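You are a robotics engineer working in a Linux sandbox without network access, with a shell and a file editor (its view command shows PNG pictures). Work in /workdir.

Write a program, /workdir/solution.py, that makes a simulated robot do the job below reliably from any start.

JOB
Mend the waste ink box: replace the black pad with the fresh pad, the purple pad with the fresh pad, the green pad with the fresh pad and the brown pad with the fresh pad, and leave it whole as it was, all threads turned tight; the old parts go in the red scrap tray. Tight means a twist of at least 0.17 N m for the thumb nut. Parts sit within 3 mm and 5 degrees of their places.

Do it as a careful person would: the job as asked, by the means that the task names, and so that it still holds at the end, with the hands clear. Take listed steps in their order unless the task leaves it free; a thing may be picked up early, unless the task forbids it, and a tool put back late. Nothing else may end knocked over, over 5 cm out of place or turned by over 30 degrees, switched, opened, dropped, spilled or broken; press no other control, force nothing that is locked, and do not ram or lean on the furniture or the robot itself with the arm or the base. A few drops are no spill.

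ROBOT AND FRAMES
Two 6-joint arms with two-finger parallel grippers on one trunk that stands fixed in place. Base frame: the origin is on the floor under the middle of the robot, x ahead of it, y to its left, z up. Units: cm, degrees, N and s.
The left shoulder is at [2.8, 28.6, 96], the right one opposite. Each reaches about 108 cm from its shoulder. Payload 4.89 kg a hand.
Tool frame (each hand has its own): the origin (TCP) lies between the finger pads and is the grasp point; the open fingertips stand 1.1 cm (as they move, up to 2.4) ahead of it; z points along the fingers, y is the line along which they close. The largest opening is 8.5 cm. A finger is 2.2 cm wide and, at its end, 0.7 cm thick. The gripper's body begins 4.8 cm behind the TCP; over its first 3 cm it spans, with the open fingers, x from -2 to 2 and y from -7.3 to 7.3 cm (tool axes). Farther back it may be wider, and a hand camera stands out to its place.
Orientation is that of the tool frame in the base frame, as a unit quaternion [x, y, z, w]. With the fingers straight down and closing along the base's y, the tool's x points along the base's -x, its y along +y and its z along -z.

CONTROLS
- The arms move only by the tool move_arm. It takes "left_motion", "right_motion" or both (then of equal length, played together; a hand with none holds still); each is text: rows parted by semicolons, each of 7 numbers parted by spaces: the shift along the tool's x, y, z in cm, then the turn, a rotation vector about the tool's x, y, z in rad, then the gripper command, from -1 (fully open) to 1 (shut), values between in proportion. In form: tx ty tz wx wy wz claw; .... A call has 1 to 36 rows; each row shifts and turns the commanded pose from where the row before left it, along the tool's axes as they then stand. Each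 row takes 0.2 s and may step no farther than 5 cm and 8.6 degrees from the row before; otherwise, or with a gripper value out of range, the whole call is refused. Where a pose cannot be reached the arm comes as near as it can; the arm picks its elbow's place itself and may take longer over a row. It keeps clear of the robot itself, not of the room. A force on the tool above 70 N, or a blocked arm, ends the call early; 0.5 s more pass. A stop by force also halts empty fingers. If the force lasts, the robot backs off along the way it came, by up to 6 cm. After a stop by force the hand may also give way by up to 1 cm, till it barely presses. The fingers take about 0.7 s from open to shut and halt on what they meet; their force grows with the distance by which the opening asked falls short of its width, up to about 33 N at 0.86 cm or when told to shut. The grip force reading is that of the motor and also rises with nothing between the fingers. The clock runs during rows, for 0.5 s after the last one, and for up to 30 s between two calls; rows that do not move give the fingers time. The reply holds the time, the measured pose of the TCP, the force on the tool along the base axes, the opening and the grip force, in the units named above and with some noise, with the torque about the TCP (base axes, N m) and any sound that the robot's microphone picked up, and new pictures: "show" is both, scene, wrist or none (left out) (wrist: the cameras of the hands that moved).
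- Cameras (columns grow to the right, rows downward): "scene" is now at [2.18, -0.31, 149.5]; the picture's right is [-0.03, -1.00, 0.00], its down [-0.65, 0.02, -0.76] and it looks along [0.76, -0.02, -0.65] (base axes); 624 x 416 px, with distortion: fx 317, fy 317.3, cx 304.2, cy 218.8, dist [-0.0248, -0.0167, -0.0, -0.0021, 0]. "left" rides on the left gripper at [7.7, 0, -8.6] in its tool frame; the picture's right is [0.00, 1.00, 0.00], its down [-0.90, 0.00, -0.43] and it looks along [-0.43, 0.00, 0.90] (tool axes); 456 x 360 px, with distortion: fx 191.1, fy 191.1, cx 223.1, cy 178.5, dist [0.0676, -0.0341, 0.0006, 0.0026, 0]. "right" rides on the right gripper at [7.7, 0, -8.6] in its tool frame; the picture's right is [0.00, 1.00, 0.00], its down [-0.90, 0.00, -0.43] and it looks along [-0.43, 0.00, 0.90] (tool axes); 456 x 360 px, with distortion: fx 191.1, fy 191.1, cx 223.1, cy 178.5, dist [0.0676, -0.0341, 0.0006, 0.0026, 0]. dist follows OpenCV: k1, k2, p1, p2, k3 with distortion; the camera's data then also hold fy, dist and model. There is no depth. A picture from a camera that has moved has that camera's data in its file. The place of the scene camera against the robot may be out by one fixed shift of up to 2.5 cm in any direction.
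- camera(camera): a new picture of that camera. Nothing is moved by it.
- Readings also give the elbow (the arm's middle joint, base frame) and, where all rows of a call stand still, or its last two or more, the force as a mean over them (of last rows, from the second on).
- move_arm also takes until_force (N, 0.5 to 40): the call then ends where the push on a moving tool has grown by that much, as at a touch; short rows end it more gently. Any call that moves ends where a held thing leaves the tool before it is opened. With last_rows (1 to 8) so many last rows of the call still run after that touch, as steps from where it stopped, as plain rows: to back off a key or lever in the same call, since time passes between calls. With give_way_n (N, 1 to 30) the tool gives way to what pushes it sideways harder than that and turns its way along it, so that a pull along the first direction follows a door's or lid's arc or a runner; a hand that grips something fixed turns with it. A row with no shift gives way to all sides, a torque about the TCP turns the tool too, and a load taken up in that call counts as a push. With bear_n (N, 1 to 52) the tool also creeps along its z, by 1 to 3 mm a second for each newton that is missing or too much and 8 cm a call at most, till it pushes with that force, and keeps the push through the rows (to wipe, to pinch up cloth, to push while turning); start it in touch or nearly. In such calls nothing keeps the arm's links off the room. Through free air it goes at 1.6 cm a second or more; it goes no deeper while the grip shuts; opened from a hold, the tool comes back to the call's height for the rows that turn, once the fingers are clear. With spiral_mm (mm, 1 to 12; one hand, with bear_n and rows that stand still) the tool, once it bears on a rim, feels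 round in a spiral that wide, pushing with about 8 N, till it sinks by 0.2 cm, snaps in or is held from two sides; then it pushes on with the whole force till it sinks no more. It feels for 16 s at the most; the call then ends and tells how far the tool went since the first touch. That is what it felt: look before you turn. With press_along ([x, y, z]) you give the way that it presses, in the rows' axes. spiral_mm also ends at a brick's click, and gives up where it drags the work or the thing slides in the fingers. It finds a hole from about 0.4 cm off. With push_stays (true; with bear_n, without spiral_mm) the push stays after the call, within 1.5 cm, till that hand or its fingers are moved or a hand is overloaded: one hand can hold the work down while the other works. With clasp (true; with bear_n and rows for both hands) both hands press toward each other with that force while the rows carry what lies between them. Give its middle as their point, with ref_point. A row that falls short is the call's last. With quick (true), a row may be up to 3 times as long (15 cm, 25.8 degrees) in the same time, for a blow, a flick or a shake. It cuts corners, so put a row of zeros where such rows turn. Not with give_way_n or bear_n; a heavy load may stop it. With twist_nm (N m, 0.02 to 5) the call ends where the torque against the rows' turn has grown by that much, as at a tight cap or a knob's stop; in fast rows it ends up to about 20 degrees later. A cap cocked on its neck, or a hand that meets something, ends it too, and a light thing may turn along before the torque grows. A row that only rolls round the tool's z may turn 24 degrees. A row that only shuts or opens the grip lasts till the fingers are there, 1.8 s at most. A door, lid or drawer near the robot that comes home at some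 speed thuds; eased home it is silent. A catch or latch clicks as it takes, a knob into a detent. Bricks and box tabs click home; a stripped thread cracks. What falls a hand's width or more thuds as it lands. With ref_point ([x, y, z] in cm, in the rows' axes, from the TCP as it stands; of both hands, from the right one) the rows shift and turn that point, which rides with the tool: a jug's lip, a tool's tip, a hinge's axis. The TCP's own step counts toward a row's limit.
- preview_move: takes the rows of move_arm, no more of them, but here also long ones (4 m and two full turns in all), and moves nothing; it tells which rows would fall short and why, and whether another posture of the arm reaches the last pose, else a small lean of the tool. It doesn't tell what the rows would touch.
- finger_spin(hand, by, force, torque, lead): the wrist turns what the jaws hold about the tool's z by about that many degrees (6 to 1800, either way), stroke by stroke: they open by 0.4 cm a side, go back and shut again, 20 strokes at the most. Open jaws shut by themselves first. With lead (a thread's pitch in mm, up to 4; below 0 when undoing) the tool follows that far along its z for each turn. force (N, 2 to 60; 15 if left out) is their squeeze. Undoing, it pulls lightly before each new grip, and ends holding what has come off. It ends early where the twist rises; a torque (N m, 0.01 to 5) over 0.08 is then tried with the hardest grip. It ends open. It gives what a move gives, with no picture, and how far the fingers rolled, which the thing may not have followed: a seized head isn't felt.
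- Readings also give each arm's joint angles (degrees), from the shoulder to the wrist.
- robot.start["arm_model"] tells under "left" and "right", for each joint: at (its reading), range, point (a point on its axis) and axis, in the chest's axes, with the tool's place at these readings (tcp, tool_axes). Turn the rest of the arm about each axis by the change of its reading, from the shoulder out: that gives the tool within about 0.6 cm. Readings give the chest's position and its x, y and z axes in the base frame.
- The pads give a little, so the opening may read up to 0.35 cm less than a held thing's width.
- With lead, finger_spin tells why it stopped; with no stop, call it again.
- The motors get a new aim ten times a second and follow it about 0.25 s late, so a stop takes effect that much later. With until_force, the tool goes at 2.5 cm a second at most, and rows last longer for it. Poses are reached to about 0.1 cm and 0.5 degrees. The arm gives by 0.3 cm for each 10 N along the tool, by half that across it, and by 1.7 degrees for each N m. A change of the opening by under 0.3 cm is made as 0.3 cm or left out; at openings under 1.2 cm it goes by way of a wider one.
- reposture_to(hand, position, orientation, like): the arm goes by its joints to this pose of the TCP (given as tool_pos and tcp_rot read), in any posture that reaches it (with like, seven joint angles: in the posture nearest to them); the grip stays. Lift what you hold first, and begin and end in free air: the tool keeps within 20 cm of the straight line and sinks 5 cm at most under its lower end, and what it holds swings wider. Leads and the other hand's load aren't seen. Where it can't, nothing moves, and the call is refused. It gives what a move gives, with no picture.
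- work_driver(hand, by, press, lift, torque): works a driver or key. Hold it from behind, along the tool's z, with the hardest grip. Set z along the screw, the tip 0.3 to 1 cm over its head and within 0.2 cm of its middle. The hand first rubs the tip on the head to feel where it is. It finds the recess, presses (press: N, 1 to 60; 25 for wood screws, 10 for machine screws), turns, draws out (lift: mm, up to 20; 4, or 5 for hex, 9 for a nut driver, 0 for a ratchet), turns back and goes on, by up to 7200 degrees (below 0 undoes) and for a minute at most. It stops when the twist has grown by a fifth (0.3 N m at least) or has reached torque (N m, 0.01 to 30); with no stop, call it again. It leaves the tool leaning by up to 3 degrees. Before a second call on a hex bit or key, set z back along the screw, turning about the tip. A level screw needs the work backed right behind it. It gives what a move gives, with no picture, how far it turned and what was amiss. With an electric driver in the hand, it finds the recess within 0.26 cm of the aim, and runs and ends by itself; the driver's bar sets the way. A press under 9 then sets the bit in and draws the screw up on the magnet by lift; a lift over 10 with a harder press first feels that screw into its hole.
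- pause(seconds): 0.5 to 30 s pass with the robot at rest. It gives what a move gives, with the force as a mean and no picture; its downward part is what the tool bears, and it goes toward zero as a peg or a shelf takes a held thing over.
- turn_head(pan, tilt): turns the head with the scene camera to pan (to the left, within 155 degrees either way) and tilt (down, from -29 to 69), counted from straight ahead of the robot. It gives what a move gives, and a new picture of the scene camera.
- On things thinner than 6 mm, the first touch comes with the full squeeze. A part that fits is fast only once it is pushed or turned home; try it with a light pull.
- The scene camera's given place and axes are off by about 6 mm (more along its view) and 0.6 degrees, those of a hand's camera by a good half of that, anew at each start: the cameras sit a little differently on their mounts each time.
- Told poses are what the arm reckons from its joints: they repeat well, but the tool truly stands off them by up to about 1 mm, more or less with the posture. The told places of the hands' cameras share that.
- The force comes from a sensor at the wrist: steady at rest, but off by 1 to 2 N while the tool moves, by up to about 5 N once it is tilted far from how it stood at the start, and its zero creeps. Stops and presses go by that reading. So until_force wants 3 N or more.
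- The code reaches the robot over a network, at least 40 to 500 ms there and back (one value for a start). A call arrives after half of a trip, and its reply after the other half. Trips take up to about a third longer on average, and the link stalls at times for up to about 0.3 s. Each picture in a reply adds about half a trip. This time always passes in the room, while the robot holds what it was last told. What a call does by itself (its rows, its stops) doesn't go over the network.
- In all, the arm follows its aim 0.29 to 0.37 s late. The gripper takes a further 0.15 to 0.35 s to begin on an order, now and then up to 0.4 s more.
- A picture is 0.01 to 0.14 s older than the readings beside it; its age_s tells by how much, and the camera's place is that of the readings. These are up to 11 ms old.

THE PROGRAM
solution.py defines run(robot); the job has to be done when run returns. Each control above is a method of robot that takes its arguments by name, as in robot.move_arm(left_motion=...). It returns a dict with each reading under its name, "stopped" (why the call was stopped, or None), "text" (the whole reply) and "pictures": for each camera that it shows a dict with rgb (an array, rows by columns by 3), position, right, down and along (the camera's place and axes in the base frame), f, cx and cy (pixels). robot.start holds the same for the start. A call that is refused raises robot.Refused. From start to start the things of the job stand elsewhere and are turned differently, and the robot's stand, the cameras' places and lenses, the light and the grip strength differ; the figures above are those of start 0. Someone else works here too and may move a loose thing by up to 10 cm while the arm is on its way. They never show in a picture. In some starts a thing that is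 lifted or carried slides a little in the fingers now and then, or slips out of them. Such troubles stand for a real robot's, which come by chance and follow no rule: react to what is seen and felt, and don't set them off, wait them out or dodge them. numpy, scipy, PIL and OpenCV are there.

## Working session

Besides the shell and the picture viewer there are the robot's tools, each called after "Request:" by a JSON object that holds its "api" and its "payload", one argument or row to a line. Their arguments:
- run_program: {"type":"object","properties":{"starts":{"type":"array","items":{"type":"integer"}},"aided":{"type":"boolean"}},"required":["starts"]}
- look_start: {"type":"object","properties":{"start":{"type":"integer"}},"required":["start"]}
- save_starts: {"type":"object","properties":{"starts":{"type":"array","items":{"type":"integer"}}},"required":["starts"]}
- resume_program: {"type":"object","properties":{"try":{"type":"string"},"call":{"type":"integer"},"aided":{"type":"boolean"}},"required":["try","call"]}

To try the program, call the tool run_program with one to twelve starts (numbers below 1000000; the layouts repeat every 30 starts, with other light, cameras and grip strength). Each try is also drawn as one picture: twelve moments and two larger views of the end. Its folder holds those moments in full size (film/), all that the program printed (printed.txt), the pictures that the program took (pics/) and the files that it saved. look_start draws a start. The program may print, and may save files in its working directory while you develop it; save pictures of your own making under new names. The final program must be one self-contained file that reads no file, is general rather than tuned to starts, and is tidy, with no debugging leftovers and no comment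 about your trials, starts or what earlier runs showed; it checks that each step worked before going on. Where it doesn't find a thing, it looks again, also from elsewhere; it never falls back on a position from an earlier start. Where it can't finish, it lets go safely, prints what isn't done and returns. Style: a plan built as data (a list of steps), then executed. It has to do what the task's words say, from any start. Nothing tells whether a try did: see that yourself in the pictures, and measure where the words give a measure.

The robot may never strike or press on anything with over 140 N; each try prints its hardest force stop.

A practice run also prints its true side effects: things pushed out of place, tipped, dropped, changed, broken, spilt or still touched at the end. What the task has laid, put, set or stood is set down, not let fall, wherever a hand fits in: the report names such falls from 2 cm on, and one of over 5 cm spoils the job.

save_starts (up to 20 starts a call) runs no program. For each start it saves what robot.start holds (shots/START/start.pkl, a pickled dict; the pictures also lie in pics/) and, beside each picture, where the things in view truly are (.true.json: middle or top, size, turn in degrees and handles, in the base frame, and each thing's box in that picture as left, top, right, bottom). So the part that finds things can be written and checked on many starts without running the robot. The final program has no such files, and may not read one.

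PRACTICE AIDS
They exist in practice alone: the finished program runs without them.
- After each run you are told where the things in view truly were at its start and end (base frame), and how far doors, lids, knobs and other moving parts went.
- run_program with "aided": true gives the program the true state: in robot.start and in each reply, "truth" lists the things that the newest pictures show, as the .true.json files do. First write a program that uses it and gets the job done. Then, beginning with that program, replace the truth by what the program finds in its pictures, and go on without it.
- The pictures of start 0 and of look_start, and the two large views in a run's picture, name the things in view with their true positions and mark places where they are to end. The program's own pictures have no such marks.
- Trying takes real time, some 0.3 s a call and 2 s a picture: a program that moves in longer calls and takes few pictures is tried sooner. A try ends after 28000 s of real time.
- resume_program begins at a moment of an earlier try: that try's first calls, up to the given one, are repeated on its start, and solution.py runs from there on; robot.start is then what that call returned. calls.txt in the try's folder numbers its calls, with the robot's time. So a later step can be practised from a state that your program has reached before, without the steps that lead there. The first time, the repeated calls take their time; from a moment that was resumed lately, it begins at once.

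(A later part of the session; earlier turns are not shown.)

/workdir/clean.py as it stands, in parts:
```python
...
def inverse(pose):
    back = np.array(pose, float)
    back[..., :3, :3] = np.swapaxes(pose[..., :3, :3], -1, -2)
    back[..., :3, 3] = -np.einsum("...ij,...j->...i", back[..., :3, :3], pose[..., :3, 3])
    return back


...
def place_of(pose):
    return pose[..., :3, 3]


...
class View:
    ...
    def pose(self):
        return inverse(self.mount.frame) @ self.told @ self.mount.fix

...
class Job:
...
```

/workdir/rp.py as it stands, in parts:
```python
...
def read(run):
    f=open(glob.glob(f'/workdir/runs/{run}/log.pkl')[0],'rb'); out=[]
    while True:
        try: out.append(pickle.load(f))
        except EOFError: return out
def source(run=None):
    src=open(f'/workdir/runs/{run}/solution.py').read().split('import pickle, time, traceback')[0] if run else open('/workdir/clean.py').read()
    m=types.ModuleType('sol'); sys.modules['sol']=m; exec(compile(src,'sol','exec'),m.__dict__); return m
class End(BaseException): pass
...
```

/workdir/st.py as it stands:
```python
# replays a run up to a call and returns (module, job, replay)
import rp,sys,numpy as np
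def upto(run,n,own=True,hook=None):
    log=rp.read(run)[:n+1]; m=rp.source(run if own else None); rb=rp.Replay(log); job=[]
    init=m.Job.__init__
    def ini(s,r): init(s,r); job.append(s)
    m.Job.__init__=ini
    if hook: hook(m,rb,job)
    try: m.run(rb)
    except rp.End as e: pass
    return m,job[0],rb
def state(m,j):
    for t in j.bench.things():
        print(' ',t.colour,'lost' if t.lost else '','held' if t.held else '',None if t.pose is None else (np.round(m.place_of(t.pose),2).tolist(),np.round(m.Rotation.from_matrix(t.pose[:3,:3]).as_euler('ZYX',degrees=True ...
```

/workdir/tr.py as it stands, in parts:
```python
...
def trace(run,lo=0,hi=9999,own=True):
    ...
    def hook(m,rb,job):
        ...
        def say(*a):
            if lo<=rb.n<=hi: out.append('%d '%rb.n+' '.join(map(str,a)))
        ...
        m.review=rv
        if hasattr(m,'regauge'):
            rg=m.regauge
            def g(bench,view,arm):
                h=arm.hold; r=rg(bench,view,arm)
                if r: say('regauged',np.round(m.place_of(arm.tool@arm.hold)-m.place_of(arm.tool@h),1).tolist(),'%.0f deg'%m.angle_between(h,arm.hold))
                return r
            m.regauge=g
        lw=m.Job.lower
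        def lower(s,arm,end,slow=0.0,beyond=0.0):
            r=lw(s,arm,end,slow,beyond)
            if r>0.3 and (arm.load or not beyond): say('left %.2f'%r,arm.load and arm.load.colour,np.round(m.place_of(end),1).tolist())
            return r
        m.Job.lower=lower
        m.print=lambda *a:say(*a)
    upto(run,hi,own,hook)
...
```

Request:
{"api": "run_program", "payload": {
  "starts": [19,21,22,23,24,25,26,27,28,29],
  "aided": true
}}

```text
start 19: the program ran to its end; ended at 858 s after 338 calls; force stops 0; side effects: none; picture: runs/015_start19/film.png
truly, at the start (base frame, cm): fresh pad middle [68.7, 28.5, 76.5], turned 39.0 degrees; fresh pad middle [85.7, 19.0, 76.5], turned -115.0 degrees; fresh pad middle [76.3, 29.9, 76.5], turned 136.0 degrees; fresh pad middle [73.5, 7.7, 76.5], turned 14.0 degrees; box cover middle [81.7, 2.0, 78.2], turned -90.0 degrees; thumb nut middle [81.7, 2.0, 80.0], turned -90.0 degrees; red scrap tray top [78.2, -19.0, 75.0], turned -90.0 degrees; scrap tray middle [78.2, -19.0, 76.0], turned -90.0 degrees
truly, at the end (base frame, cm): box cover middle [81.6, 2.0, 78.2], turned -90.0 degrees; thumb nut middle [81.7, 2.1, 80.0], turned -151.0 degrees; black pad middle [75.5, -14.9, 76.9], turned -89.0 degrees; purple pad middle [74.8, -18.5, 76.9], turned -89.0 degrees; green pad middle [80.4, -17.6, 76.9], turned 0.0 degrees; brown pad middle [84.7, -17.5, 76.9], turned -179.0 degrees; red scrap tray top [78.2, -19.0, 75.0], turned -90.0 degrees
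truly, parts that move: control panel turns from 0 (shut) to 72 (open) degrees: 57 at the start, 57 to 57 on the way, 57 at the end; output tray slides from 0 (shut) to 160 (open) mm: 160 at the start, 160 to 160 on the way, 160 at the end; start key slides from 0 (shut) to 1 (open) mm: -0 at the start, -0 to -0 on the way, -0 at the end; stop key slides from 0 (shut) to 1 (open) mm: -0 at the start, -0 to -0 on the way, -0 at the end; feed key slides from 0 (shut) to 1 (open) mm: -0 at the start, -0 to -0 on the way, -0 at the end; ink key slides from 0 (shut) to 1 (open) mm: -0 at the start, -0 to -0 on the way, -0 at the end; menu key slides from 0 (shut) to 1 (open) mm: -0 at the start, -0 to -0 on the way, -0 at the end; clean key slides from 0 (shut) to 1 (open) mm: -0 at the start, -0 to -0 on the way, -0 at the end
find@5/10 measure@18/36 measure@27/56 find@39/142 [drop yellow [-7, -8, 8] @92] While trying to take the thumb nut off: the thumb nut slipped out of the fingers
take@96/269 solution.py:212: RuntimeWarning: invalid value encountered in sqrt
  return np.sqrt(5.68 ** 2 - (opening / 2 - 0.55) ** 2) - 3.21
take@109/305 tell@111/309 fit@138/374 fit@165/438 While trying to fit a fresh pad in place of the green one: no hand can move the fresh pad
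fit@195/534 [drop brown [0, -5, 5] @202] While trying to put the brown pad in the scrap tray: the brown pad slipped out of the fingers
fit@233/624 put@247/670 screw@335/849 see@337/853 take@338/858 The box is mended.

start 21: the program ran to its end; ended at 766 s after 351 calls; force stops 0; side effects: none; picture: runs/015_start21/film.png
truly, at the start (base frame, cm): fresh pad middle [75.3, 17.0, 76.5], turned -69.0 degrees; fresh pad middle [72.1, 10.5, 76.5], turned -154.0 degrees; fresh pad middle [64.2, 15.2, 76.5], turned 31.0 degrees; fresh pad middle [65.4, -2.3, 76.5], turned -128.0 degrees; box cover middle [76.7, -8.0, 78.2], turned -90.0 degrees; thumb nut middle [76.7, -8.0, 80.0], turned -90.0 degrees; red scrap tray top [73.2, -29.0, 75.0], turned -90.0 degrees; scrap tray middle [73.2, -29.0, 76.0], turned -90.0 degrees; grey job board middle [73.2, -8.0, 74.7], turned -90.0 degrees; waste ink box middle [76.7, -8.0, 77.6], turned -90.0 degrees; funnel middle [92.5, -31.5, 76.9], turned -70.0 degrees; waste ink box leaflet middle [91.5, -7.2, 87.2], turned -90.0 degrees; waste ink beaker middle [92.0, -51.5, 77.8], turned -90.0 degrees
truly, at the end (base frame, cm): fresh pad middle [76.6, -10.1, 76.9], turned -90.0 degrees; box cover middle [76.7, -7.9, 78.2], turned -90.0 degrees; thumb nut middle [76.6, -8.0, 80.0], turned -153.0 degrees; black pad middle [68.5, -27.0, 76.2], turned -90.0 degrees; purple pad middle [73.2, -27.6, 76.9], turned -180.0 degrees; green pad middle [76.6, -27.6, 76.9], turned -180.0 degrees; brown pad middle [73.2, -32.5, 76.9], turned 90.0 degrees; red scrap tray top [73.2, -29.0, 75.0], turned -90.0 degrees; scrap tray middle [73.2, -29.0, 76.0], turned -90.0 degrees; spray bottle trigger middle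 [90.5, 58.6, 96.5], turned to -0.0 degrees (shut 0.0, open 20.0)
truly, parts that move: spray bottle trigger turns from 0 (shut) to 20 (open) degrees: -0 at the start, -0 to -0 on the way, -0 at the end; control panel turns from 0 (shut) to 72 (open) degrees: 57 at the start, 57 to 57 on the way, 57 at the end; output tray slides from 0 (shut) to 160 (open) mm: 160 at the start, 160 to 160 on the way, 160 at the end
find@5/8 measure@18/32 measure@27/54 find@31/85 take@90/210 solution.py:212: RuntimeWarning: invalid value encountered in sqrt
  return np.sqrt(5.68 ** 2 - (opening / 2 - 0.55) ** 2) - 3.21
take@103/246 tell@105/251 [drop black [-8, -9, 8] @112] While trying to put the black pad in the scrap tray: the black pad slipped out of the fingers
[drop white [-5, 19, 6] @148] While trying to fit a fresh pad in place of the black one: the fresh pad slipped out of the fingers
fit@165/377 fit@192/445 fit@218/496 fit@244/556 put@258/585 screw@348/760 see@350/764 take@351/766 The box is mended.

start 22: the program ran to its end; ended at 1002 s after 350 calls; force stops 0; side effects: none; picture: runs/015_start22/film.png
truly, at the start (base frame, cm): fresh pad middle [83.1, 14.1, 76.5], turned -76.0 degrees; fresh pad middle [71.2, 9.5, 76.5], turned 6.0 degrees; fresh pad middle [73.3, 28.2, 76.5], turned -109.0 degrees; fresh pad middle [75.5, 21.9, 76.5], turned 155.0 degrees; box cover middle [81.7, 2.0, 78.2], turned -90.0 degrees; thumb nut middle [81.7, 2.0, 80.0], turned -90.0 degrees; red scrap tray top [78.2, -19.0, 75.0], turned -90.0 degrees; scrap tray middle [78.2, -19.0, 76.0], turned -90.0 degrees; spray bottle trigger middle [95.5, 68.6, 96.5], turned to -0.0 degrees (shut 0.0, open 20.0); waste ink box middle [81.7, 2.0, 77.6], turned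 -90.0 degrees; grey job board middle [78.2, 2.0, 74.7], turned -90.0 degrees; spray bottle middle [95.5, 65.0, 87.5], turned -90.0 degrees; waste ink box leaflet middle [96.5, 2.8, 87.2], turned -90.0 degrees; control panel middle [112.8, 35.5, 86.1], turned to 57.0 degrees (shut 0.0, open 72.0)
truly, at the end (base frame, cm): fresh pad middle [81.8, 4.2, 76.9], turned -90.0 degrees; fresh pad middle [81.8, 7.4, 76.9], turned -90.0 degrees; fresh pad middle [81.8, -0.2, 76.9], turned 90.0 degrees; fresh pad middle [82.4, -3.4, 77.5], turned 90.0 degrees; box cover middle [84.3, 24.3, 75.6], turned -90.0 degrees; thumb nut middle [74.6, -6.9, 75.3], turned 137.0 degrees; black pad middle [75.6, -14.9, 76.9], turned -91.0 degrees; purple pad middle [74.8, -18.3, 76.9], turned -90.0 degrees; green pad middle [74.7, -21.8, 76.9], turned -91.0 degrees; brown pad middle [84.7, -17.7, 76.9], turned 180.0 degrees; red scrap tray top [78.2, -19.0, 75.0], turned -90.0 degrees
truly, parts that move: spray bottle trigger turns from 0 (shut) to 20 (open) degrees: -0 at the start, -0 to -0 on the way, -0 at the end; control panel turns from 0 (shut) to 72 (open) degrees: 57 at the start, 57 to 57 on the way, 57 at the end; output tray slides from 0 (shut) to 160 (open) mm: 160 at the start, 160 to 160 on the way, 160 at the end; start key slides from 0 (shut) to 1 (open) mm: -0 at the start, -0 to -0 on the way, -0 at the end; stop key slides from 0 (shut) to 1 (open) mm: -0 at the start, -0 to -0 on the way, -0 at the end; feed key slides from 0 (shut) to 1 (open) mm: -0 at the start, -0 to -0 on the way, -0 at the end; ink key slides from 0 (shut) to 1 (open) mm: -0 at the start, -0 to -0 on the way, -0 at the end; menu key slides from 0 (shut) to 1 (open) mm: -0 at the start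, -0 to -0 on the way, -0 at the end
find@5/10 measure@18/39 measure@27/62 find@33/106 [flipped @144] take@144/389 solution.py:212: RuntimeWarning: invalid value encountered in sqrt
  return np.sqrt(5.68 ** 2 - (opening / 2 - 0.55) ** 2) - 3.21
take@157/427 tell@159/433 fit@185/496 [drop white [1, 12, 5] @204] While trying to fit a fresh pad in place of the purple one: the fresh pad slipped out of the fingers
[drop white [-7, 10, 7] @215] While trying to fit a fresh pad in place of the purple one: the fresh pad slipped out of the fingers
fit@232/617 fit@258/683 [drop white [-2, -5, 7] @280] While trying to fit a fresh pad in place of the brown one: the fresh pad slipped out of the fingers
While trying to fit a fresh pad in place of the brown one: the fingers didn't shut on the fresh pad as they should
While trying to fit a fresh pad in place of the brown one: the fingers didn't shut on the fresh pad as they should
While trying to fit a fresh pad in place of the brown one: the fingers didn't shut on the fresh pad as they should
While trying to fit a fresh pad in place of the brown one: the fingers didn't shut on the fresh pad as they should
While trying to fit a fresh pad in place of the brown one: the fingers didn't shut on the fresh pad as they should
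FAILED fit a fresh pad in place of the brown one@349/988 Not done: fit a fresh pad in place of the brown one; put the cover on; screw the thumb nut on tight; see that the old pads lie in the tray.

start 23: the program ran to its end; ended at 904 s after 342 calls; force stops 0; side effects: none; picture: runs/015_start23/film.png
truly, at the start (base frame, cm): fresh pad middle [91.7, 29.2, 76.5], turned -129.0 degrees; fresh pad middle [78.8, 10.3, 76.5], turned -179.0 degrees; fresh pad middle [85.0, 22.7, 76.5], turned -69.0 degrees; fresh pad middle [83.5, 17.0, 76.5], turned 56.0 degrees; box cover middle [86.7, 2.0, 78.2], turned -90.0 degrees; thumb nut middle [86.7, 2.0, 80.0], turned -90.0 degrees; red scrap tray top [83.2, -19.0, 75.0], turned -90.0 degrees; scrap tray middle [83.2, -19.0, 76.0], turned -90.0 degrees; grey job board middle [83.2, 2.0, 74.7], turned -90.0 degrees
truly, at the end (base frame, cm): fresh pad middle [86.7, -0.1, 76.9], turned 90.0 degrees; fresh pad middle [86.7, 7.4, 76.9], turned 90.0 degrees; fresh pad middle [81.1, 1.9, 75.8], turned -170.0 degrees; fresh pad middle [86.7, 4.2, 76.9], turned -89.0 degrees; box cover middle [75.9, 21.9, 75.6], turned -89.0 degrees; thumb nut middle [79.8, -6.8, 75.3], turned -134.0 degrees; black pad middle [77.0, -17.7, 76.9], turned 0.0 degrees; purple pad middle [81.3, -14.9, 77.5], turned -90.0 degrees; green pad middle [89.5, -16.3, 76.9], turned 180.0 degrees; brown pad middle [86.3, -15.4, 76.9], turned -166.0 degrees; red scrap tray top [83.2, -19.0, 75.0], turned -90.0 degrees
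truly, parts that move: control panel turns from 0 (shut) to 72 (open) degrees: 57 at the start, 57 to 57 on the way, 57 at the end; output tray slides from 0 (shut) to 160 (open) mm: 160 at the start, 160 to 160 on the way, 160 at the end; start key slides from 0 (shut) to 1 (open) mm: -0 at the start, -0 to -0 on the way, -0 at the end; stop key slides from 0 (shut) to 1 (open) mm: -0 at the start, -0 to -0 on the way, -0 at the end; ink key slides from 0 (shut) to 1 (open) mm: -0 at the start, -0 to -0 on the way, -0 at the end; menu key slides from 0 (shut) to 1 (open) mm: -0 at the start, -0 to -0 on the way, -0 at the end; back key slides from 0 (shut) to 1 (open) mm: -0 at the start, -0 to -0 on the way, -0 at the end; test key slides from 0 (shut) to 1 (open) mm: -0 at the start, -0 to -0 on the way, -0 at the end
find@5/10 measure@18/36 measure@27/60 find@33/108 take@92/243 solution.py:212: RuntimeWarning: invalid value encountered in sqrt
  return np.sqrt(5.68 ** 2 - (opening / 2 - 0.55) ** 2) - 3.21
take@105/279 tell@107/285 [drop white [-1, 16, 8] @127] While trying to fit a fresh pad in place of the black one: the fresh pad slipped out of the fingers
[drop white [-1, 6, 7] @138] While trying to fit a fresh pad in place of the black one: the fresh pad slipped out of the fingers
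[drop white [0, 5, 7] @151] While trying to fit a fresh pad in place of the black one: the fresh pad slipped out of the fingers
fit@155/408 [drop purple [-6, -11, 8] @162] While trying to put the purple pad in the scrap tray: the purple pad slipped out of the fingers
While trying to fit a fresh pad in place of the purple one: the fresh pad slipped out of the fingers
fit@204/538 While trying to fit a fresh pad in place of the green one: the fingers didn't shut on the fresh pad as they should
While trying to fit a fresh pad in place of the green one: the fresh pad can't be set down in its place
fit@258/664 [drop brown [-1, -17, 8] @266] While trying to put the brown pad in the scrap tray: the brown pad slipped out of the fingers
While trying to fit a fresh pad in place of the brown one: the fresh pad slipped out of the fingers
While trying to fit a fresh pad in place of the brown one: the fresh pad slipped out of the fingers
While trying to fit a fresh pad in place of the brown one: the fresh pad slipped out of the fingers
While trying to fit a fresh pad in place of the brown one: the fresh pad slipped out of the fingers
[drop white [-10, -1, 8] @329] While trying to fit a fresh pad in place of the brown one: the fresh pad slipped out of the fingers
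While trying to fit a fresh pad in place of the brown one: the fresh pad slipped out of the fingers
FAILED fit a fresh pad in place of the brown one@341/895 Not done: fit a fresh pad in place of the brown one; put the cover on; screw the thumb nut on tight; see that the old pads lie in the tray.

start 24: the program ran to its end; ended at 994 s after 392 calls; force stops 0; side effects: none; picture: runs/015_start24/film.png
truly, at the start (base frame, cm): fresh pad middle [77.5, 12.2, 76.5], turned 44.0 degrees; fresh pad middle [88.3, 5.7, 76.5], turned -113.0 degrees; fresh pad middle [74.1, 3.0, 76.5], turned -81.0 degrees; fresh pad middle [75.3, 20.7, 76.5], turned -99.0 degrees; box cover middle [86.7, -8.0, 78.2], turned -90.0 degrees; thumb nut middle [86.7, -8.0, 80.0], turned -90.0 degrees; red scrap tray top [83.2, -29.0, 75.0], turned -90.0 degrees; scrap tray middle [83.2, -29.0, 76.0], turned -90.0 degrees
truly, at the end (base frame, cm): fresh pad middle [86.6, -13.4, 76.9], turned -90.0 degrees; box cover middle [86.6, -8.1, 78.2], turned -90.0 degrees; thumb nut middle [86.6, -8.0, 80.0], turned 173.0 degrees; black pad middle [76.9, -27.9, 76.9], turned 180.0 degrees; purple pad middle [80.4, -27.9, 76.9], turned 180.0 degrees; green pad middle [84.0, -27.8, 76.9], turned 180.0 degrees; brown pad middle [87.5, -27.8, 76.9], turned 180.0 degrees; red scrap tray top [83.2, -29.0, 75.0], turned -90.0 degrees
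truly, parts that move: control panel turns from 0 (shut) to 72 (open) degrees: 57 at the start, 57 to 57 on the way, 57 at the end; output tray slides from 0 (shut) to 160 (open) mm: 160 at the start, 160 to 160 on the way, 160 at the end; scan key slides from 0 (shut) to 1 (open) mm: -0 at the start, -0 to -0 on the way, -0 at the end; start key slides from 0 (shut) to 1 (open) mm: -0 at the start, -0 to -0 on the way, -0 at the end; feed key slides from 0 (shut) to 1 (open) mm: -0 at the start, -0 to -0 on the way, -0 at the end; stop key slides from 0 (shut) to 1 (open) mm: -0 at the start, -0 to -0 on the way, -0 at the end; ink key slides from 0 (shut) to 1 (open) mm: -0 at the start, -0 to -0 on the way, -0 at the end; menu key slides from 0 (shut) to 1 (open) mm: -0 at the start, -0 to -0 on the way, -0 at the end
find@5/10 measure@18/42 measure@27/67 find@39/155 take@98/307 solution.py:212: RuntimeWarning: invalid value encountered in sqrt
  return np.sqrt(5.68 ** 2 - (opening / 2 - 0.55) ** 2) - 3.21
take@111/346 tell@113/352 fit@139/420 fit@165/486 [drop green [0, -2, 6] @171] While trying to put the green pad in the scrap tray: the green pad slipped out of the fingers
fit@201/578 fit@227/644 put@240/677 screw@389/983 see@391/989 take@392/994 The box is mended.

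start 25: the program ran to its end; ended at 654 s after 244 calls; force stops 0; side effects: none; picture: runs/015_start25/film.png
truly, at the start (base frame, cm): fresh pad middle [80.2, 26.0, 76.5], turned 97.0 degrees; fresh pad middle [88.6, 9.5, 76.5], turned -15.0 degrees; fresh pad middle [87.2, 19.0, 76.5], turned 112.0 degrees; fresh pad middle [73.5, 13.7, 76.5], turned -1.0 degrees; box cover middle [86.7, -3.0, 78.2], turned -90.0 degrees; thumb nut middle [86.7, -3.0, 80.0], turned -90.0 degrees; red scrap tray top [83.2, -24.0, 75.0], turned -90.0 degrees; scrap tray middle [83.2, -24.0, 76.0], turned -90.0 degrees; grey job board middle [83.2, -3.0, 74.7], turned -90.0 degrees; waste ink box middle [86.7, -3.0, 77.6], turned -90.0 degrees
truly, at the end (base frame, cm): fresh pad middle [80.2, 26.0, 76.5], turned 97.0 degrees; fresh pad middle [88.6, 9.5, 76.5], turned -15.0 degrees; fresh pad middle [87.2, 19.0, 76.5], turned 112.0 degrees; fresh pad middle [86.8, 2.4, 76.9], turned 90.0 degrees; box cover middle [76.0, -7.2, 75.6], turned -90.0 degrees; thumb nut middle [86.8, -14.4, 75.3], turned -80.0 degrees; black pad middle [77.1, -22.2, 77.5], turned 180.0 degrees; purple pad middle [86.6, -0.7, 77.5], turned -90.0 degrees; green pad middle [86.6, -5.2, 76.9], turned -90.0 degrees; brown pad middle [86.6, -8.3, 76.9], turned -90.0 degrees; red scrap tray top [83.2, -24.0, 75.0], turned -90.0 degrees
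truly, parts that move: control panel turns from 0 (shut) to 72 (open) degrees: 57 at the start, 57 to 57 on the way, 57 at the end; output tray slides from 0 (shut) to 160 (open) mm: 160 at the start, 160 to 160 on the way, 160 at the end; start key slides from 0 (shut) to 1 (open) mm: -0 at the start, -0 to -0 on the way, -0 at the end; stop key slides from 0 (shut) to 1 (open) mm: -0 at the start, -0 to -0 on the way, -0 at the end; feed key slides from 0 (shut) to 1 (open) mm: -0 at the start, -0 to -0 on the way, -0 at the end; ink key slides from 0 (shut) to 1 (open) mm: -0 at the start, -0 to -0 on the way, -0 at the end; menu key slides from 0 (shut) to 1 (open) mm: -0 at the start, -0 to -0 on the way, -0 at the end; back key slides from 0 (shut) to 1 (open) mm: -0 at the start, -0 to -0 on the way, -0 at the end
find@5/11 measure@18/38 measure@27/60 find@39/130 take@98/266 solution.py:212: RuntimeWarning: invalid value encountered in sqrt
  return np.sqrt(5.68 ** 2 - (opening / 2 - 0.55) ** 2) - 3.21
take@111/301 tell@113/306 [drop black [-4, 5, 7] @120] While trying to put the black pad in the scrap tray: the black pad slipped out of the fingers
fit@151/395 [drop purple [-2, 2, 9] @158] While trying to put the purple pad in the scrap tray: the purple pad slipped out of the fingers
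While trying to put the purple pad in the scrap tray: the fingers didn't shut on the purple pad as they should
While trying to put the purple pad in the scrap tray: the fingers didn't shut on the purple pad as they should
While trying to put the purple pad in the scrap tray: the fingers didn't shut on the purple pad as they should
While trying to put the purple pad in the scrap tray: the fingers didn't shut on the purple pad as they should
While trying to put the purple pad in the scrap tray: the fingers didn't shut on the purple pad as they should
FAILED put the purple pad in the scrap tray@243/648 Not done: put the purple pad in the scrap tray; fit a fresh pad in place of the purple one; put the green pad in the scrap tray; fit a fresh pad in place of the green one; put the brown pad in the scrap tray; fit a fresh pad in place of the brown one; put the cover on; screw the thumb nut on tight; see that the old pads lie in the tray.

start 26: the program ran to its end; ended at 1282 s after 524 calls; force stops 0; side effects: none; picture: runs/015_start26/film.png
truly, at the start (base frame, cm): fresh pad middle [77.2, 14.8, 76.5], turned -56.0 degrees; fresh pad middle [68.2, -16.4, 76.5], turned -129.0 degrees; fresh pad middle [80.3, 4.2, 76.5], turned 92.0 degrees; fresh pad middle [69.8, -5.3, 76.5], turned 4.0 degrees; box cover middle [76.7, -8.0, 78.2], turned -90.0 degrees; thumb nut middle [76.7, -8.0, 80.0], turned -90.0 degrees; red scrap tray top [73.2, -29.0, 75.0], turned -90.0 degrees; scrap tray middle [73.2, -29.0, 76.0], turned -90.0 degrees; grey job board middle [73.2, -8.0, 74.7], turned -90.0 degrees; waste ink box middle [76.7, -8.0, 77.6], turned -90.0 degrees; funnel middle [92.5, -31.5, 76.9], turned -70.0 degrees; waste ink box leaflet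 middle [91.5, -7.2, 87.2], turned -90.0 degrees
truly, at the end (base frame, cm): fresh pad middle [76.7, -13.2, 76.9], turned 89.0 degrees; fresh pad middle [76.7, -5.8, 76.9], turned -90.0 degrees; fresh pad middle [76.7, -10.2, 76.9], turned 90.0 degrees; fresh pad middle [76.8, -2.6, 76.9], turned 90.0 degrees; box cover middle [76.7, -8.0, 78.2], turned -91.0 degrees; thumb nut middle [76.7, -8.0, 80.0], turned 64.0 degrees; black pad middle [68.0, -24.7, 77.5], turned 90.0 degrees; purple pad middle [75.5, -24.8, 76.9], turned -90.0 degrees; green pad middle [71.4, -28.3, 76.9], turned -90.0 degrees; brown pad middle [70.6, -31.8, 76.9], turned 90.0 degrees; red scrap tray top [73.2, -29.0, 75.0], turned -90.0 degrees; scrap tray middle [73.2, -29.0, 76.0], turned -90.0 degrees; spray bottle trigger middle [90.5, 58.6, 96.5], turned to -0.0 degrees (shut 0.0, open 20.0)
truly, parts that move: spray bottle trigger turns from 0 (shut) to 20 (open) degrees: -0 at the start, -0 to -0 on the way, -0 at the end; start key slides from 0 (shut) to 1 (open) mm: -0 at the start, -0 to -0 on the way, -0 at the end; stop key slides from 0 (shut) to 1 (open) mm: -0 at the start, -0 to -0 on the way, -0 at the end; control panel turns from 0 (shut) to 72 (open) degrees: 57 at the start, 57 to 57 on the way, 57 at the end; power key slides from 0 (shut) to 1 (open) mm: -0 at the start, -0 to -0 on the way, -0 at the end; feed key slides from 0 (shut) to 1 (open) mm: -0 at the start, -0 to -0 on the way, -0 at the end; ink key slides from 0 (shut) to 1 (open) mm: -0 at the start, -0 to -0 on the way, -0 at the end; menu key slides from 0 (shut) to 1 (open) mm: -0 at the start, -0 to -0 on the way, -0 at the end
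find@5/8 measure@18/33 measure@27/55 find@35/103 [flipped @161] take@161/394 solution.py:212: RuntimeWarning: invalid value encountered in sqrt
  return np.sqrt(5.68 ** 2 - (opening / 2 - 0.55) ** 2) - 3.21
take@174/426 tell@176/431 [drop black [-7, 5, 8] @183] While trying to put the black pad in the scrap tray: the black pad slipped out of the fingers
fit@265/715 fit@291/768 fit@318/840 fit@346/908 put@360/940 While trying to screw the thumb nut on tight: the nut doesn't sit right on its stud
[drop yellow [-1, 0, 8] @385] While trying to screw the thumb nut on tight: the thumb nut slipped out of the fingers
While trying to screw the thumb nut on tight: the nut doesn't sit right on its stud
screw@521/1275 see@523/1279 take@524/1282 The box is mended.

start 27: the program ran to its end; ended at 881 s after 367 calls; force stops 0; side effects: none; picture: runs/015_start27/film.png
truly, at the start (base frame, cm): fresh pad middle [77.4, 29.1, 76.5], turned -167.0 degrees; fresh pad middle [76.6, 13.9, 76.5], turned -65.0 degrees; fresh pad middle [90.1, 19.4, 76.5], turned -97.0 degrees; fresh pad middle [90.8, 13.8, 76.5], turned -69.0 degrees; box cover middle [86.7, 2.0, 78.2], turned -90.0 degrees; thumb nut middle [86.7, 2.0, 80.0], turned -90.0 degrees; red scrap tray top [83.2, -19.0, 75.0], turned -90.0 degrees; scrap tray middle [83.2, -19.0, 76.0], turned -90.0 degrees; grey job board middle [83.2, 2.0, 74.7], turned -90.0 degrees; waste ink box middle [86.7, 2.0, 77.6], turned -90.0 degrees
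truly, at the end (base frame, cm): box cover middle [86.7, 2.0, 78.2], turned -90.0 degrees; thumb nut middle [86.7, 2.0, 80.0], turned -156.0 degrees; black pad middle [77.0, -17.6, 76.9], turned 0.0 degrees; purple pad middle [80.5, -17.6, 76.9], turned 0.0 degrees; green pad middle [89.7, -17.6, 76.9], turned 180.0 degrees; brown pad middle [86.2, -17.7, 76.9], turned -179.0 degrees; red scrap tray top [83.2, -19.0, 75.0], turned -90.0 degrees
truly, parts that move: control panel turns from 0 (shut) to 72 (open) degrees: 57 at the start, 57 to 57 on the way, 57 at the end; start key slides from 0 (shut) to 1 (open) mm: -0 at the start, -0 to -0 on the way, -0 at the end; stop key slides from 0 (shut) to 1 (open) mm: -0 at the start, -0 to -0 on the way, -0 at the end; ink key slides from 0 (shut) to 1 (open) mm: -0 at the start, -0 to -0 on the way, -0 at the end; menu key slides from 0 (shut) to 1 (open) mm: -0 at the start, -0 to -0 on the way, -0 at the end; back key slides from 0 (shut) to 1 (open) mm: -0 at the start, -0 to -0 on the way, -0 at the end; feed key slides from 0 (shut) to 1 (open) mm: -0 at the start, -0 to -0 on the way, -0 at the end; clean key slides from 0 (shut) to 1 (open) mm: -0 at the start, -0 to -0 on the way, -0 at the end
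find@5/10 measure@18/35 measure@27/58 find@39/137 take@98/264 solution.py:212: RuntimeWarning: invalid value encountered in sqrt
  return np.sqrt(5.68 ** 2 - (opening / 2 - 0.55) ** 2) - 3.21
take@111/297 tell@113/302 fit@139/357 fit@165/411 While trying to fit a fresh pad in place of the green one: the fresh pad slipped out of the fingers
While trying to fit a fresh pad in place of the green one: the fresh pad slipped out of the fingers
While trying to fit a fresh pad in place of the green one: the fresh pad slipped out of the fingers
[drop white [-6, 16, 7] @214] While trying to fit a fresh pad in place of the green one: the fresh pad slipped out of the fingers
fit@233/611 fit@261/676 put@274/702 screw@364/872 see@366/876 take@367/881 The box is mended.

start 28: the program ran to its end; ended at 923 s after 383 calls; force stops 0; side effects: none; picture: runs/015_start28/film.png
truly, at the start (base frame, cm): fresh pad middle [85.4, 24.2, 76.5], turned 176.0 degrees; fresh pad middle [79.0, 10.7, 76.5], turned -76.0 degrees; fresh pad middle [77.6, 2.1, 76.5], turned 176.0 degrees; fresh pad middle [75.2, 21.6, 76.5], turned 92.0 degrees; box cover middle [86.7, 2.0, 78.2], turned -90.0 degrees; thumb nut middle [86.7, 2.0, 80.0], turned -90.0 degrees; red scrap tray top [83.2, -19.0, 75.0], turned -90.0 degrees; scrap tray middle [83.2, -19.0, 76.0], turned -90.0 degrees; grey job board middle [83.2, 2.0, 74.7], turned -90.0 degrees; waste ink box middle [86.7, 2.0, 77.6], turned -90.0 degrees
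truly, at the end (base frame, cm): box cover middle [86.6, 2.0, 78.2], turned -90.0 degrees; thumb nut middle [86.7, 2.0, 80.0], turned -156.0 degrees; black pad middle [77.6, -17.7, 76.2], turned 35.0 degrees; purple pad middle [81.9, -17.7, 76.9], turned 0.0 degrees; green pad middle [85.3, -17.6, 76.9], turned -180.0 degrees; brown pad middle [88.9, -17.5, 76.9], turned -180.0 degrees; red scrap tray top [83.2, -19.0, 75.0], turned -90.0 degrees
truly, parts that move: stop key slides from 0 (shut) to 1 (open) mm: -0 at the start, -0 to -0 on the way, -0 at the end; control panel turns from 0 (shut) to 72 (open) degrees: 57 at the start, 57 to 57 on the way, 57 at the end; start key slides from 0 (shut) to 1 (open) mm: -0 at the start, -0 to -0 on the way, -0 at the end; feed key slides from 0 (shut) to 1 (open) mm: -0 at the start, -0 to -0 on the way, -0 at the end; ink key slides from 0 (shut) to 1 (open) mm: -0 at the start, -0 to -0 on the way, -0 at the end; menu key slides from 0 (shut) to 1 (open) mm: -0 at the start, -0 to -0 on the way, -0 at the end; back key slides from 0 (shut) to 1 (open) mm: -0 at the start, -0 to -0 on the way, -0 at the end; output tray slides from 0 (shut) to 160 (open) mm: 160 at the start, 160 to 160 on the way, 160 at the end
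find@5/9 measure@18/35 measure@27/56 find@35/109 take@94/245 solution.py:212: RuntimeWarning: invalid value encountered in sqrt
  return np.sqrt(5.68 ** 2 - (opening / 2 - 0.55) ** 2) - 3.21
take@107/281 tell@109/285 [drop black [-9, -12, 8] @116] While trying to put the black pad in the scrap tray: the black pad slipped out of the fingers
fit@158/417 fit@184/473 fit@212/539 [drop white [-4, -5, 7] @234] While trying to fit a fresh pad in place of the brown one: the fresh pad slipped out of the fingers
[drop white [-7, -5, 7] @258] While trying to fit a fresh pad in place of the brown one: the fresh pad slipped out of the fingers
fit@275/696 put@289/728 screw@380/914 see@382/918 take@383/923 The box is mended.

start 29: the program ran to its end; ended at 696 s after 233 calls; force stops 0; side effects: none; picture: runs/015_start29/film.png
truly, at the start (base frame, cm): fresh pad middle [86.5, 23.7, 76.5], turned 24.0 degrees; fresh pad middle [79.9, 19.0, 76.5], turned 148.0 degrees; fresh pad middle [71.9, 12.2, 76.5], turned -167.0 degrees; fresh pad middle [74.3, 24.4, 76.5], turned -13.0 degrees; box cover middle [81.7, 2.0, 78.2], turned -90.0 degrees; thumb nut middle [81.7, 2.0, 80.0], turned -90.0 degrees; red scrap tray top [78.2, -19.0, 75.0], turned -90.0 degrees; scrap tray middle [78.2, -19.0, 76.0], turned -90.0 degrees
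truly, at the end (base frame, cm): fresh pad middle [86.5, 23.7, 76.5], turned 24.0 degrees; fresh pad middle [79.9, 19.0, 76.5], turned 148.0 degrees; fresh pad middle [71.9, 12.2, 76.5], turned -167.0 degrees; fresh pad middle [74.3, 24.4, 76.5], turned -13.0 degrees; box cover middle [71.0, -2.1, 75.6], turned -90.0 degrees; thumb nut middle [80.5, -9.4, 75.3], turned 136.0 degrees; black pad middle [81.9, 7.3, 77.5], turned -89.0 degrees; purple pad middle [81.7, 4.2, 76.9], turned -90.0 degrees; green pad middle [81.6, -0.2, 76.9], turned -90.0 degrees; brown pad middle [81.6, -3.3, 76.9], turned -90.0 degrees; red scrap tray top [78.2, -19.0, 75.0], turned -90.0 degrees
truly, parts that move: control panel turns from 0 (shut) to 72 (open) degrees: 57 at the start, 57 to 57 on the way, 57 at the end; output tray slides from 0 (shut) to 160 (open) mm: 160 at the start, 160 to 160 on the way, 160 at the end; start key slides from 0 (shut) to 1 (open) mm: -0 at the start, -0 to -0 on the way, -0 at the end; stop key slides from 0 (shut) to 1 (open) mm: -0 at the start, -0 to -0 on the way, -0 at the end; feed key slides from 0 (shut) to 1 (open) mm: -0 at the start, -0 to -0 on the way, -0 at the end; ink key slides from 0 (shut) to 1 (open) mm: -0 at the start, -0 to -0 on the way, -0 at the end; menu key slides from 0 (shut) to 1 (open) mm: -0 at the start, -0 to -0 on the way, -0 at the end; clean key slides from 0 (shut) to 1 (open) mm: -0 at the start, -0 to -0 on the way, -0 at the end
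find@5/9 measure@18/33 measure@27/53 find@33/104 take@92/239 solution.py:212: RuntimeWarning: invalid value encountered in sqrt
  return np.sqrt(5.68 ** 2 - (opening / 2 - 0.55) ** 2) - 3.21
take@118/319 tell@120/324 [drop black [-2, 5, 7] @127] While trying to put the black pad in the scrap tray: the black pad slipped out of the fingers
While trying to put the black pad in the scrap tray: the fingers didn't shut on the black pad as they should
While trying to put the black pad in the scrap tray: the fingers didn't shut on the black pad as they should
While trying to put the black pad in the scrap tray: the fingers didn't shut on the black pad as they should
While trying to put the black pad in the scrap tray: the fingers didn't shut on the black pad as they should
While trying to put the black pad in the scrap tray: the fingers didn't shut on the black pad as they should
FAILED put the black pad in the scrap tray@232/687 Not done: put the black pad in the scrap tray; fit a fresh pad in place of the black one; put the purple pad in the scrap tray; fit a fresh pad in place of the purple one; put the green pad in the scrap tray; fit a fresh pad in place of the green one; put the brown pad in the scrap tray; fit a fresh pad in place of the brown one; put the cover on; screw the thumb nut on tight; see that the old pads lie in the tray.
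```

```bash
cd /workdir && export OMP_NUM_THREADS=1 OPENBLAS_NUM_THREADS=1 && python3 - <<'E'
import re
s=open('rp.py').read()
s=s.replace("m=types.ModuleType('sol'); sys.modules['sol']=m; exec(","m=types.ModuleType('sol'); sys.modules['sol']=m; m.print=lambda *a,**k:None; exec(")
open('rp.py','w').write(s)
s=open('tr.py').read().replace("m.print=lambda *a:say(*a)","m.print=lambda *a,**k:say(*a)")
s=s.replace("        lw=m.Job.lower\n","""        pk=m.Job.pick
        def pick(s,move):
            T=move.thing.pose@m.inverse(move.hold); E=move.place@m.inverse(move.hold)
            say('PICK',move.arm.side[0],move.thing.colour,np.round(m.place_of(move.thing.pose),1).tolist(),'up%d'%np.abs(move.thing.pose[2,:3]).argmax(),'w',move.width,'tilt %.0f->%.0f'%tuple(np.degrees(np.arccos(-np.array([T[2,2],E[2,2]]).clip(-1,1)))),'to',np.round(m.place_of(move.place),1).tolist())
            return pk(s,move)
        m.Job.pick=pick
        lw=m.Job.lower
""")
open('tr.py','w').write(s)
E
python3 tr.py 015_start27:165:216 015_start23:258:345 2>&1 | grep -v Warn | cut -c1-190
```

```text
015_start27
165 PICK r green [0.0, -2.2, 2.3] up2 w 5.0 tilt 7->7 to [3.0, -19.6, 2.3]
179 PICK l white [3.4, 17.4, 1.9] up2 w 5.0 tilt 14->14 to [0.0, -2.2, 2.3]
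186 load white off [0.5, -0.7, -4.7] tilt 0 / 0 w 3.97 gf 0.0 z 6.6
186 STOP stopped in row 6 (left hand): the held thing left the tool; the commanded pose is now the measured one
186 While trying to fit a fresh pad in place of the green one: the fresh pad slipped out of the fingers
188 white found [3.9, 16.8, 1.9] err 0.1 t0
188 PICK l white [4.1, 11.8, 1.9] up2 w 5.0 tilt 14->14 to [0.0, -2.2, 2.3]
194 load white off [0.0, -0.1, -2.9] tilt 0 / 1 w 3.84 gf 0.1 z 4.8
194 STOP stopped in row 4 (left hand): the held thing left the tool; the commanded pose is now the measured one
194 While trying to fit a fresh pad in place of the green one: the fresh pad slipped out of the fingers
196 white found [4.0, 11.8, 1.9] err 0.0 t0
198 PICK l white [4.0, 11.9, 1.9] up2 w 5.0 tilt 14->14 to [0.0, -2.2, 2.3]
204 load white off [-0.9, 1.1, -4.6] tilt 0 / 0 w 4.81 gf 0.6 z 6.4
204 STOP stopped in row 6 (left hand): the held thing left the tool; the commanded pose is now the measured one
205 load white off [-0.0, 4.4, -4.4] tilt 0 / 0 w 3.8 gf 0.1 z 6.7
205 While trying to fit a fresh pad in place of the green one: the fresh pad slipped out of the fingers
207 white found [3.3, 12.9, 1.9] err 0.1 t0
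207 PICK l white [3.9, 16.8, 1.9] up2 w 5.0 tilt 14->14 to [0.0, -2.2, 2.3]
209 white LOST [3.3, 12.9, 1.9] err 0.1 t0
214 [drop white [-6, 16, 7] @214]
216 load white off [-0.1, -0.1, -4.8] tilt 0 / 2 w 3.84 gf 0.1 z 6.6
216 While trying to fit a fresh pad in place of the green one: the fresh pad slipped out of the fingers
015_start23
258 PICK r brown [0.0, -5.4, 2.3] up2 w 5.0 tilt 7->7 to [-0.6, -19.7, 2.3]
266 [drop brown [-1, -17, 8] @266]
268 load brown off [0.0, 0.1, -6.0] tilt 0 / 1 w 3.81 gf 0.1 z 8.4
268 While trying to put the brown pad in the scrap tray: the brown pad slipped out of the fingers
270 brown found [-0.4, -17.5, 2.3] err 0.2 t0
270 PICK l white [-1.3, 19.7, 1.3] up1 w 5.0 tilt 45->45 to [-9.5, -2.5, 1.9]
277 load white off [0.1, 0.1, -0.0] tilt 90 / 0 w 4.0 gf 7.3 z 5.9
278 load white off [0.0, -0.1, -0.1] tilt 180 / 0 w 4.0 gf 7.2 z 6.7
279 regauged [0.0, -0.6, -0.3] 16 deg
280 load white off [-0.0, 0.5, 0.3] tilt 164 / 0 w 4.0 gf 6.7 z 6.6
286 *white moved [-9.5, -1.5, 1.8] err 0.1 t180
286 PICK l white [-9.5, -1.5, 1.8] up2 w 5.0 tilt 14->14 to [0.0, -5.4, 2.3]
292 load white off [0.1, -0.0, -4.6] tilt 180 / 0 w 4.19 gf 0.1 z 6.6
292 STOP stopped in row 6 (left hand): the held thing left the tool; the commanded pose is now the measured one
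293 load white off [4.3, 3.3, -4.3] tilt 0 / 0 w 3.81 gf 0.0 z 6.7
293 While trying to fit a fresh pad in place of the brown one: the fresh pad slipped out of the fingers
295 white found [-9.5, -1.6, 1.8] err 0.1 t180
297 PICK l white [-9.4, -1.6, 1.8] up2 w 5.0 tilt 14->14 to [0.0, -5.4, 2.3]
303 load white off [-0.0, 3.6, -5.3] tilt 90 / 0 w 3.87 gf 0.6 z 6.5
303 STOP stopped in row 6 (left hand): the held thing left the tool; the commanded pose is now the measured one
303 While trying to fit a fresh pad in place of the brown one: the fresh pad slipped out of the fingers
305 white found [-9.4, 1.8, 1.2] err 0.1 t90
305 PICK l white [-9.4, 1.8, 1.2] up1 w 5.0 tilt 45->45 to [-9.5, -2.5, 1.9]
311 load white off [0.0, -0.2, -0.0] tilt 90 / 0 w 3.58 gf 25.9 z 5.9
312 load white off [-0.6, 0.6, -4.9] tilt 90 / 4 w 3.84 gf 0.1 z 6.2
312 STOP stopped in row 1 (left hand): the held thing left the tool; the commanded pose is now the measured one
312 While trying to fit a fresh pad in place of the brown one: the fresh pad slipped out of the fingers
314 white found [-10.0, 2.4, 1.3] err 0.1 t90
314 PICK l white [-10.0, 2.4, 1.3] up1 w 5.0 tilt 55->35 to [-9.5, -2.5, 1.9]
320 load white off [-0.1, -0.2, -4.6] tilt 90 / 0 w 3.87 gf 0.6 z 5.8
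320 STOP stopped in row 6 (left hand): the held thing left the tool; the commanded pose is now the measured one
320 While trying to fit a fresh pad in place of the brown one: the fresh pad slipped out of the fingers
322 white found [-10.1, 2.2, 1.2] err 0.1 t90
322 PICK l white [-10.1, 2.2, 1.2] up1 w 5.0 tilt 55->35 to [-9.5, -2.5, 1.9]
328 load white off [-0.0, -0.2, -0.0] tilt 90 / 0 w 4.03 gf 6.8 z 6.0
329 [drop white [-10, -1, 8] @329]
331 load white off [-0.9, 1.0, -6.0] tilt 180 / 44 w 3.78 gf 0.0 z 7.9
331 While trying to fit a fresh pad in place of the brown one: the fresh pad slipped out of the fingers
333 white found [-10.5, 0.3, 1.9] err 0.1 t180
333 PICK l white [-10.5, 0.3, 1.9] up2 w 5.0 tilt 14->14 to [0.0, -5.4, 2.3]
339 load white off [0.1, 0.0, -0.2] tilt 180 / 0 w 3.87 gf 0.5 z 6.5
339 While trying to fit a fresh pad in place of the brown one: the fresh pad slipped out of the fingers
341 white found [-5.6, -0.1, 1.3] err 0.0 t90
342 Not done: fit a fresh pad in place of the brown one; put the cover on; screw the thumb nut on tight; see that the old pads lie in the tray.
```

```bash
cd /workdir && export OMP_NUM_THREADS=1 OPENBLAS_NUM_THREADS=1 && python3 - <<'E'
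import rp,numpy as np
for run in ('015_start27','015_start23'):
    log=rp.read(run); print(run)
    for i,(nm,k,r) in enumerate(log):
        if nm!='move_arm' or i<100: continue
        h='left' if 'left_motion' in k else 'right'
        rows=k[h+'_motion'].split(';'); ask=(1-float(rows[-1].split()[6]))*4.25
        if abs(ask-3.8)<0.01 and len(rows)==1 and 'show' not in k and log[i-1][2].get(h+'_width',0)>6:
            s=' | '.join('%d:%.2f/%.1f%s'%(len(log[j][1].get(h+'_motion','').split(';')),log[j][2][h+'_width'],log[j][2][h+'_grasp_force'],' OUT@%s'%log[j][2]['stopped'][15:17] if 'left the' in (log[j][2]['stopped'] or '') else '') for j in range(i,min(i+4,len(log))))
            print(i,'%.0f'%r['t'],h[0],s)
E
```

```text
015_start27
118 313 l 1:4.64/34.2 | 6:4.64/33.5 | 17:4.64/34.0 | 1:4.64/33.6
131 340 l 1:3.97/7.3 | 6:3.97/8.3 | 14:3.97/7.7 | 1:3.97/7.2
144 366 l 1:4.64/33.8 | 6:4.64/34.2 | 19:4.64/34.0 | 1:4.64/34.0
157 395 l 1:3.99/7.6 | 6:3.97/7.5 | 8:3.97/7.0 | 1:3.97/7.1
171 425 r 1:4.60/33.7 | 6:4.60/33.4 | 14:4.60/33.6 | 1:4.60/33.6
185 457 l 1:3.89/10.6 | 6:3.97/0.0 OUT@6  | 14:3.97/0.1 | 1:8.53/0.0
193 480 l 1:3.93/9.2 | 6:3.84/0.1 OUT@4  | 13:3.84/0.1 | 1:8.53/0.2
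203 514 l 1:3.53/22.2 | 6:4.81/0.6 OUT@6  | 14:3.80/0.1 | 13:3.80/0.1
212 549 l 1:3.99/7.7 | 6:3.99/7.2 | 6:3.99/7.2 | 3:4.91/0.1
225 590 l 1:3.93/11.4 OUT@1  | 6:3.99/7.0 | 26:3.99/6.7 | 1:3.99/7.2
239 628 r 1:4.64/34.1 | 6:4.64/34.2 | 15:4.64/34.1 | 1:4.64/34.6
253 658 l 1:4.03/7.4 | 6:3.99/6.8 | 16:3.99/6.7 | 1:3.99/6.7
015_start23
112 296 l 1:4.61/34.8 | 6:4.61/35.7 | 19:4.61/35.1 | 1:4.61/35.1
125 324 l 1:3.97/8.1 | 6:3.97/7.4 | 4:3.97/7.6 | 3:4.93/0.1
136 350 l 1:3.97/8.0 | 6:3.97/7.5 | 12:3.97/7.1 | 3:4.93/0.0
149 397 l 1:4.03/7.4 | 4:4.00/7.3 | 2:4.00/7.5 | 3:4.96/0.0
160 425 l 1:4.64/34.5 | 6:4.64/34.7 | 14:4.64/34.6 | 3:5.60/0.1
188 493 l 1:4.16/9.8 | 7:3.81/0.0 OUT@5  | 11:3.81/0.0 | 1:8.51/0.1
196 517 l 1:3.97/7.5 | 6:3.97/8.0 | 27:3.97/7.6 | 1:3.97/8.1
210 554 r 1:4.61/35.1 | 6:4.61/35.1 | 15:4.61/35.6 | 1:4.61/35.1
226 591 l 1:3.90/1.5 OUT@1  | 1:6.40/0.2 | 6:6.40/0.0 | 7:6.40/0.0
235 613 l 1:3.87/9.3 | 6:3.49/21.5 | 29:4.00/6.6 | 1:4.00/6.7
250 647 l 1:4.00/7.0 | 6:4.00/6.9 | 6:4.00/7.2 | 1:4.00/7.3
264 678 r 1:4.61/34.8 | 6:4.61/34.8 | 14:4.61/35.4 | 3:5.47/0.0
276 708 l 1:4.00/6.8 | 6:4.00/7.3 | 14:4.00/7.2 | 1:4.00/6.6
291 744 l 1:3.90/10.6 | 6:4.19/0.1 OUT@6  | 4:3.81/0.0 | 15:3.81/0.1
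302 782 l 1:3.87/10.6 | 6:3.87/0.6 OUT@6  | 15:3.81/0.1 | 1:8.51/0.1
310 808 l 1:3.49/21.3 | 6:3.58/25.9 | 25:3.84/0.1 OUT@1  | 16:3.84/0.1
319 836 l 1:3.68/26.6 | 6:3.87/0.6 OUT@6  | 18:3.84/0.1 | 1:8.48/0.1
327 862 l 1:4.03/6.3 | 6:4.03/6.8 | 15:4.03/6.9 | 3:4.96/0.0
338 889 l 1:3.84/21.0 | 6:3.87/0.5 | 5:4.00/6.9 | 1:8.51/0.1
```

```bash
cd /workdir && export OMP_NUM_THREADS=1 OPENBLAS_NUM_THREADS=1 && cat > gr.py <<'E'
import rp,numpy as np,glob,sys,os
def one(run):
    log=rp.read(run); out=[]; n=0
    for i,(nm,k,r) in enumerate(log):
        if nm!='move_arm' or i<60 or i+3>=len(log): continue
        h='left' if 'left_motion' in k else 'right'
        rows=k[h+'_motion'].split(';'); ask=(1-float(rows[-1].split()[6]))*4.25
        prev=log[i-1][2].get(h+'_width',0)
        if len(rows)==1 and 'show' not in k and prev>ask+2.2 and ask>1.25 and 'until_force' in log[i-1][1]:
            seq=[]
            for j in range(i,len(log)):
                kk,rr=log[j][1:]
                if h+'_motion' not in kk or abs((1-float(kk[h+'_motion'].split()[-1]))*4.25-ask)>0.01: break
                seq.append((rr[h+'_width'],rr[h+'_grasp_force'],'left the' in (rr['stopped'] or '')))
            if seq[0][0]>ask+0.55: continue
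            n+=1; w=np.array([s[0] for s in seq])
            if np.ptp(w)>0.1 or any(s[2] for s in seq): out.append('   %d %s %.1f: '%(i,h[0],ask)+' '.join('%.2f/%.0f%s'%(a,b,'!'*c) for a,b,c in seq[:7]))
    return '%s %d soft grips'%(run,n)+''.join('\n'+o for o in out)
if __name__=='__main__':
    for p in sys.argv[1:]:
        for d in sorted(glob.glob('runs/'+p+'*')):
            s=one(os.path.basename(d))
            if '\n' in s: print(s)
E
python3 gr.py 010 013 014 015_start19 015_start2[124568]
```

```text
010_start0 4 soft grips
   177 r 3.9: 4.13/6 4.35/1 4.06/6 4.06/6 4.06/6 4.06/6 4.16/8
010_start7 7 soft grips
   240 l 3.9: 4.16/6 4.13/5 4.13/6 4.13/5 4.13/5 4.13/6 4.03/6
013_start6 5 soft grips
   165 l 3.8: 4.23/20 3.96/8 3.96/8 3.96/8 3.96/8 3.96/8 3.96/8
   206 r 3.8: 3.87/9 4.05/7 3.99/7 3.96/8 3.99/8 3.99/7 3.96/8
014_start2 7 soft grips
   123 l 3.8: 3.55/22 4.03/10 3.96/8 3.96/7 3.96/7 3.96/8
   149 l 3.8: 4.00/11 3.81/0! 3.81/0
   185 l 3.8: 3.81/22 3.77/0! 3.81/0
   234 l 3.8: 3.51/20 3.96/7 3.96/7 3.96/8 3.96/8 3.96/8 3.96/8
014_start4 5 soft grips
   149 r 3.8: 3.95/8 3.95/8 3.72/0! 3.72/0
014_start6 4 soft grips
   204 l 3.8: 3.87/10 3.99/7 3.99/7 3.99/7 3.99/7 3.99/7 3.96/8
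```

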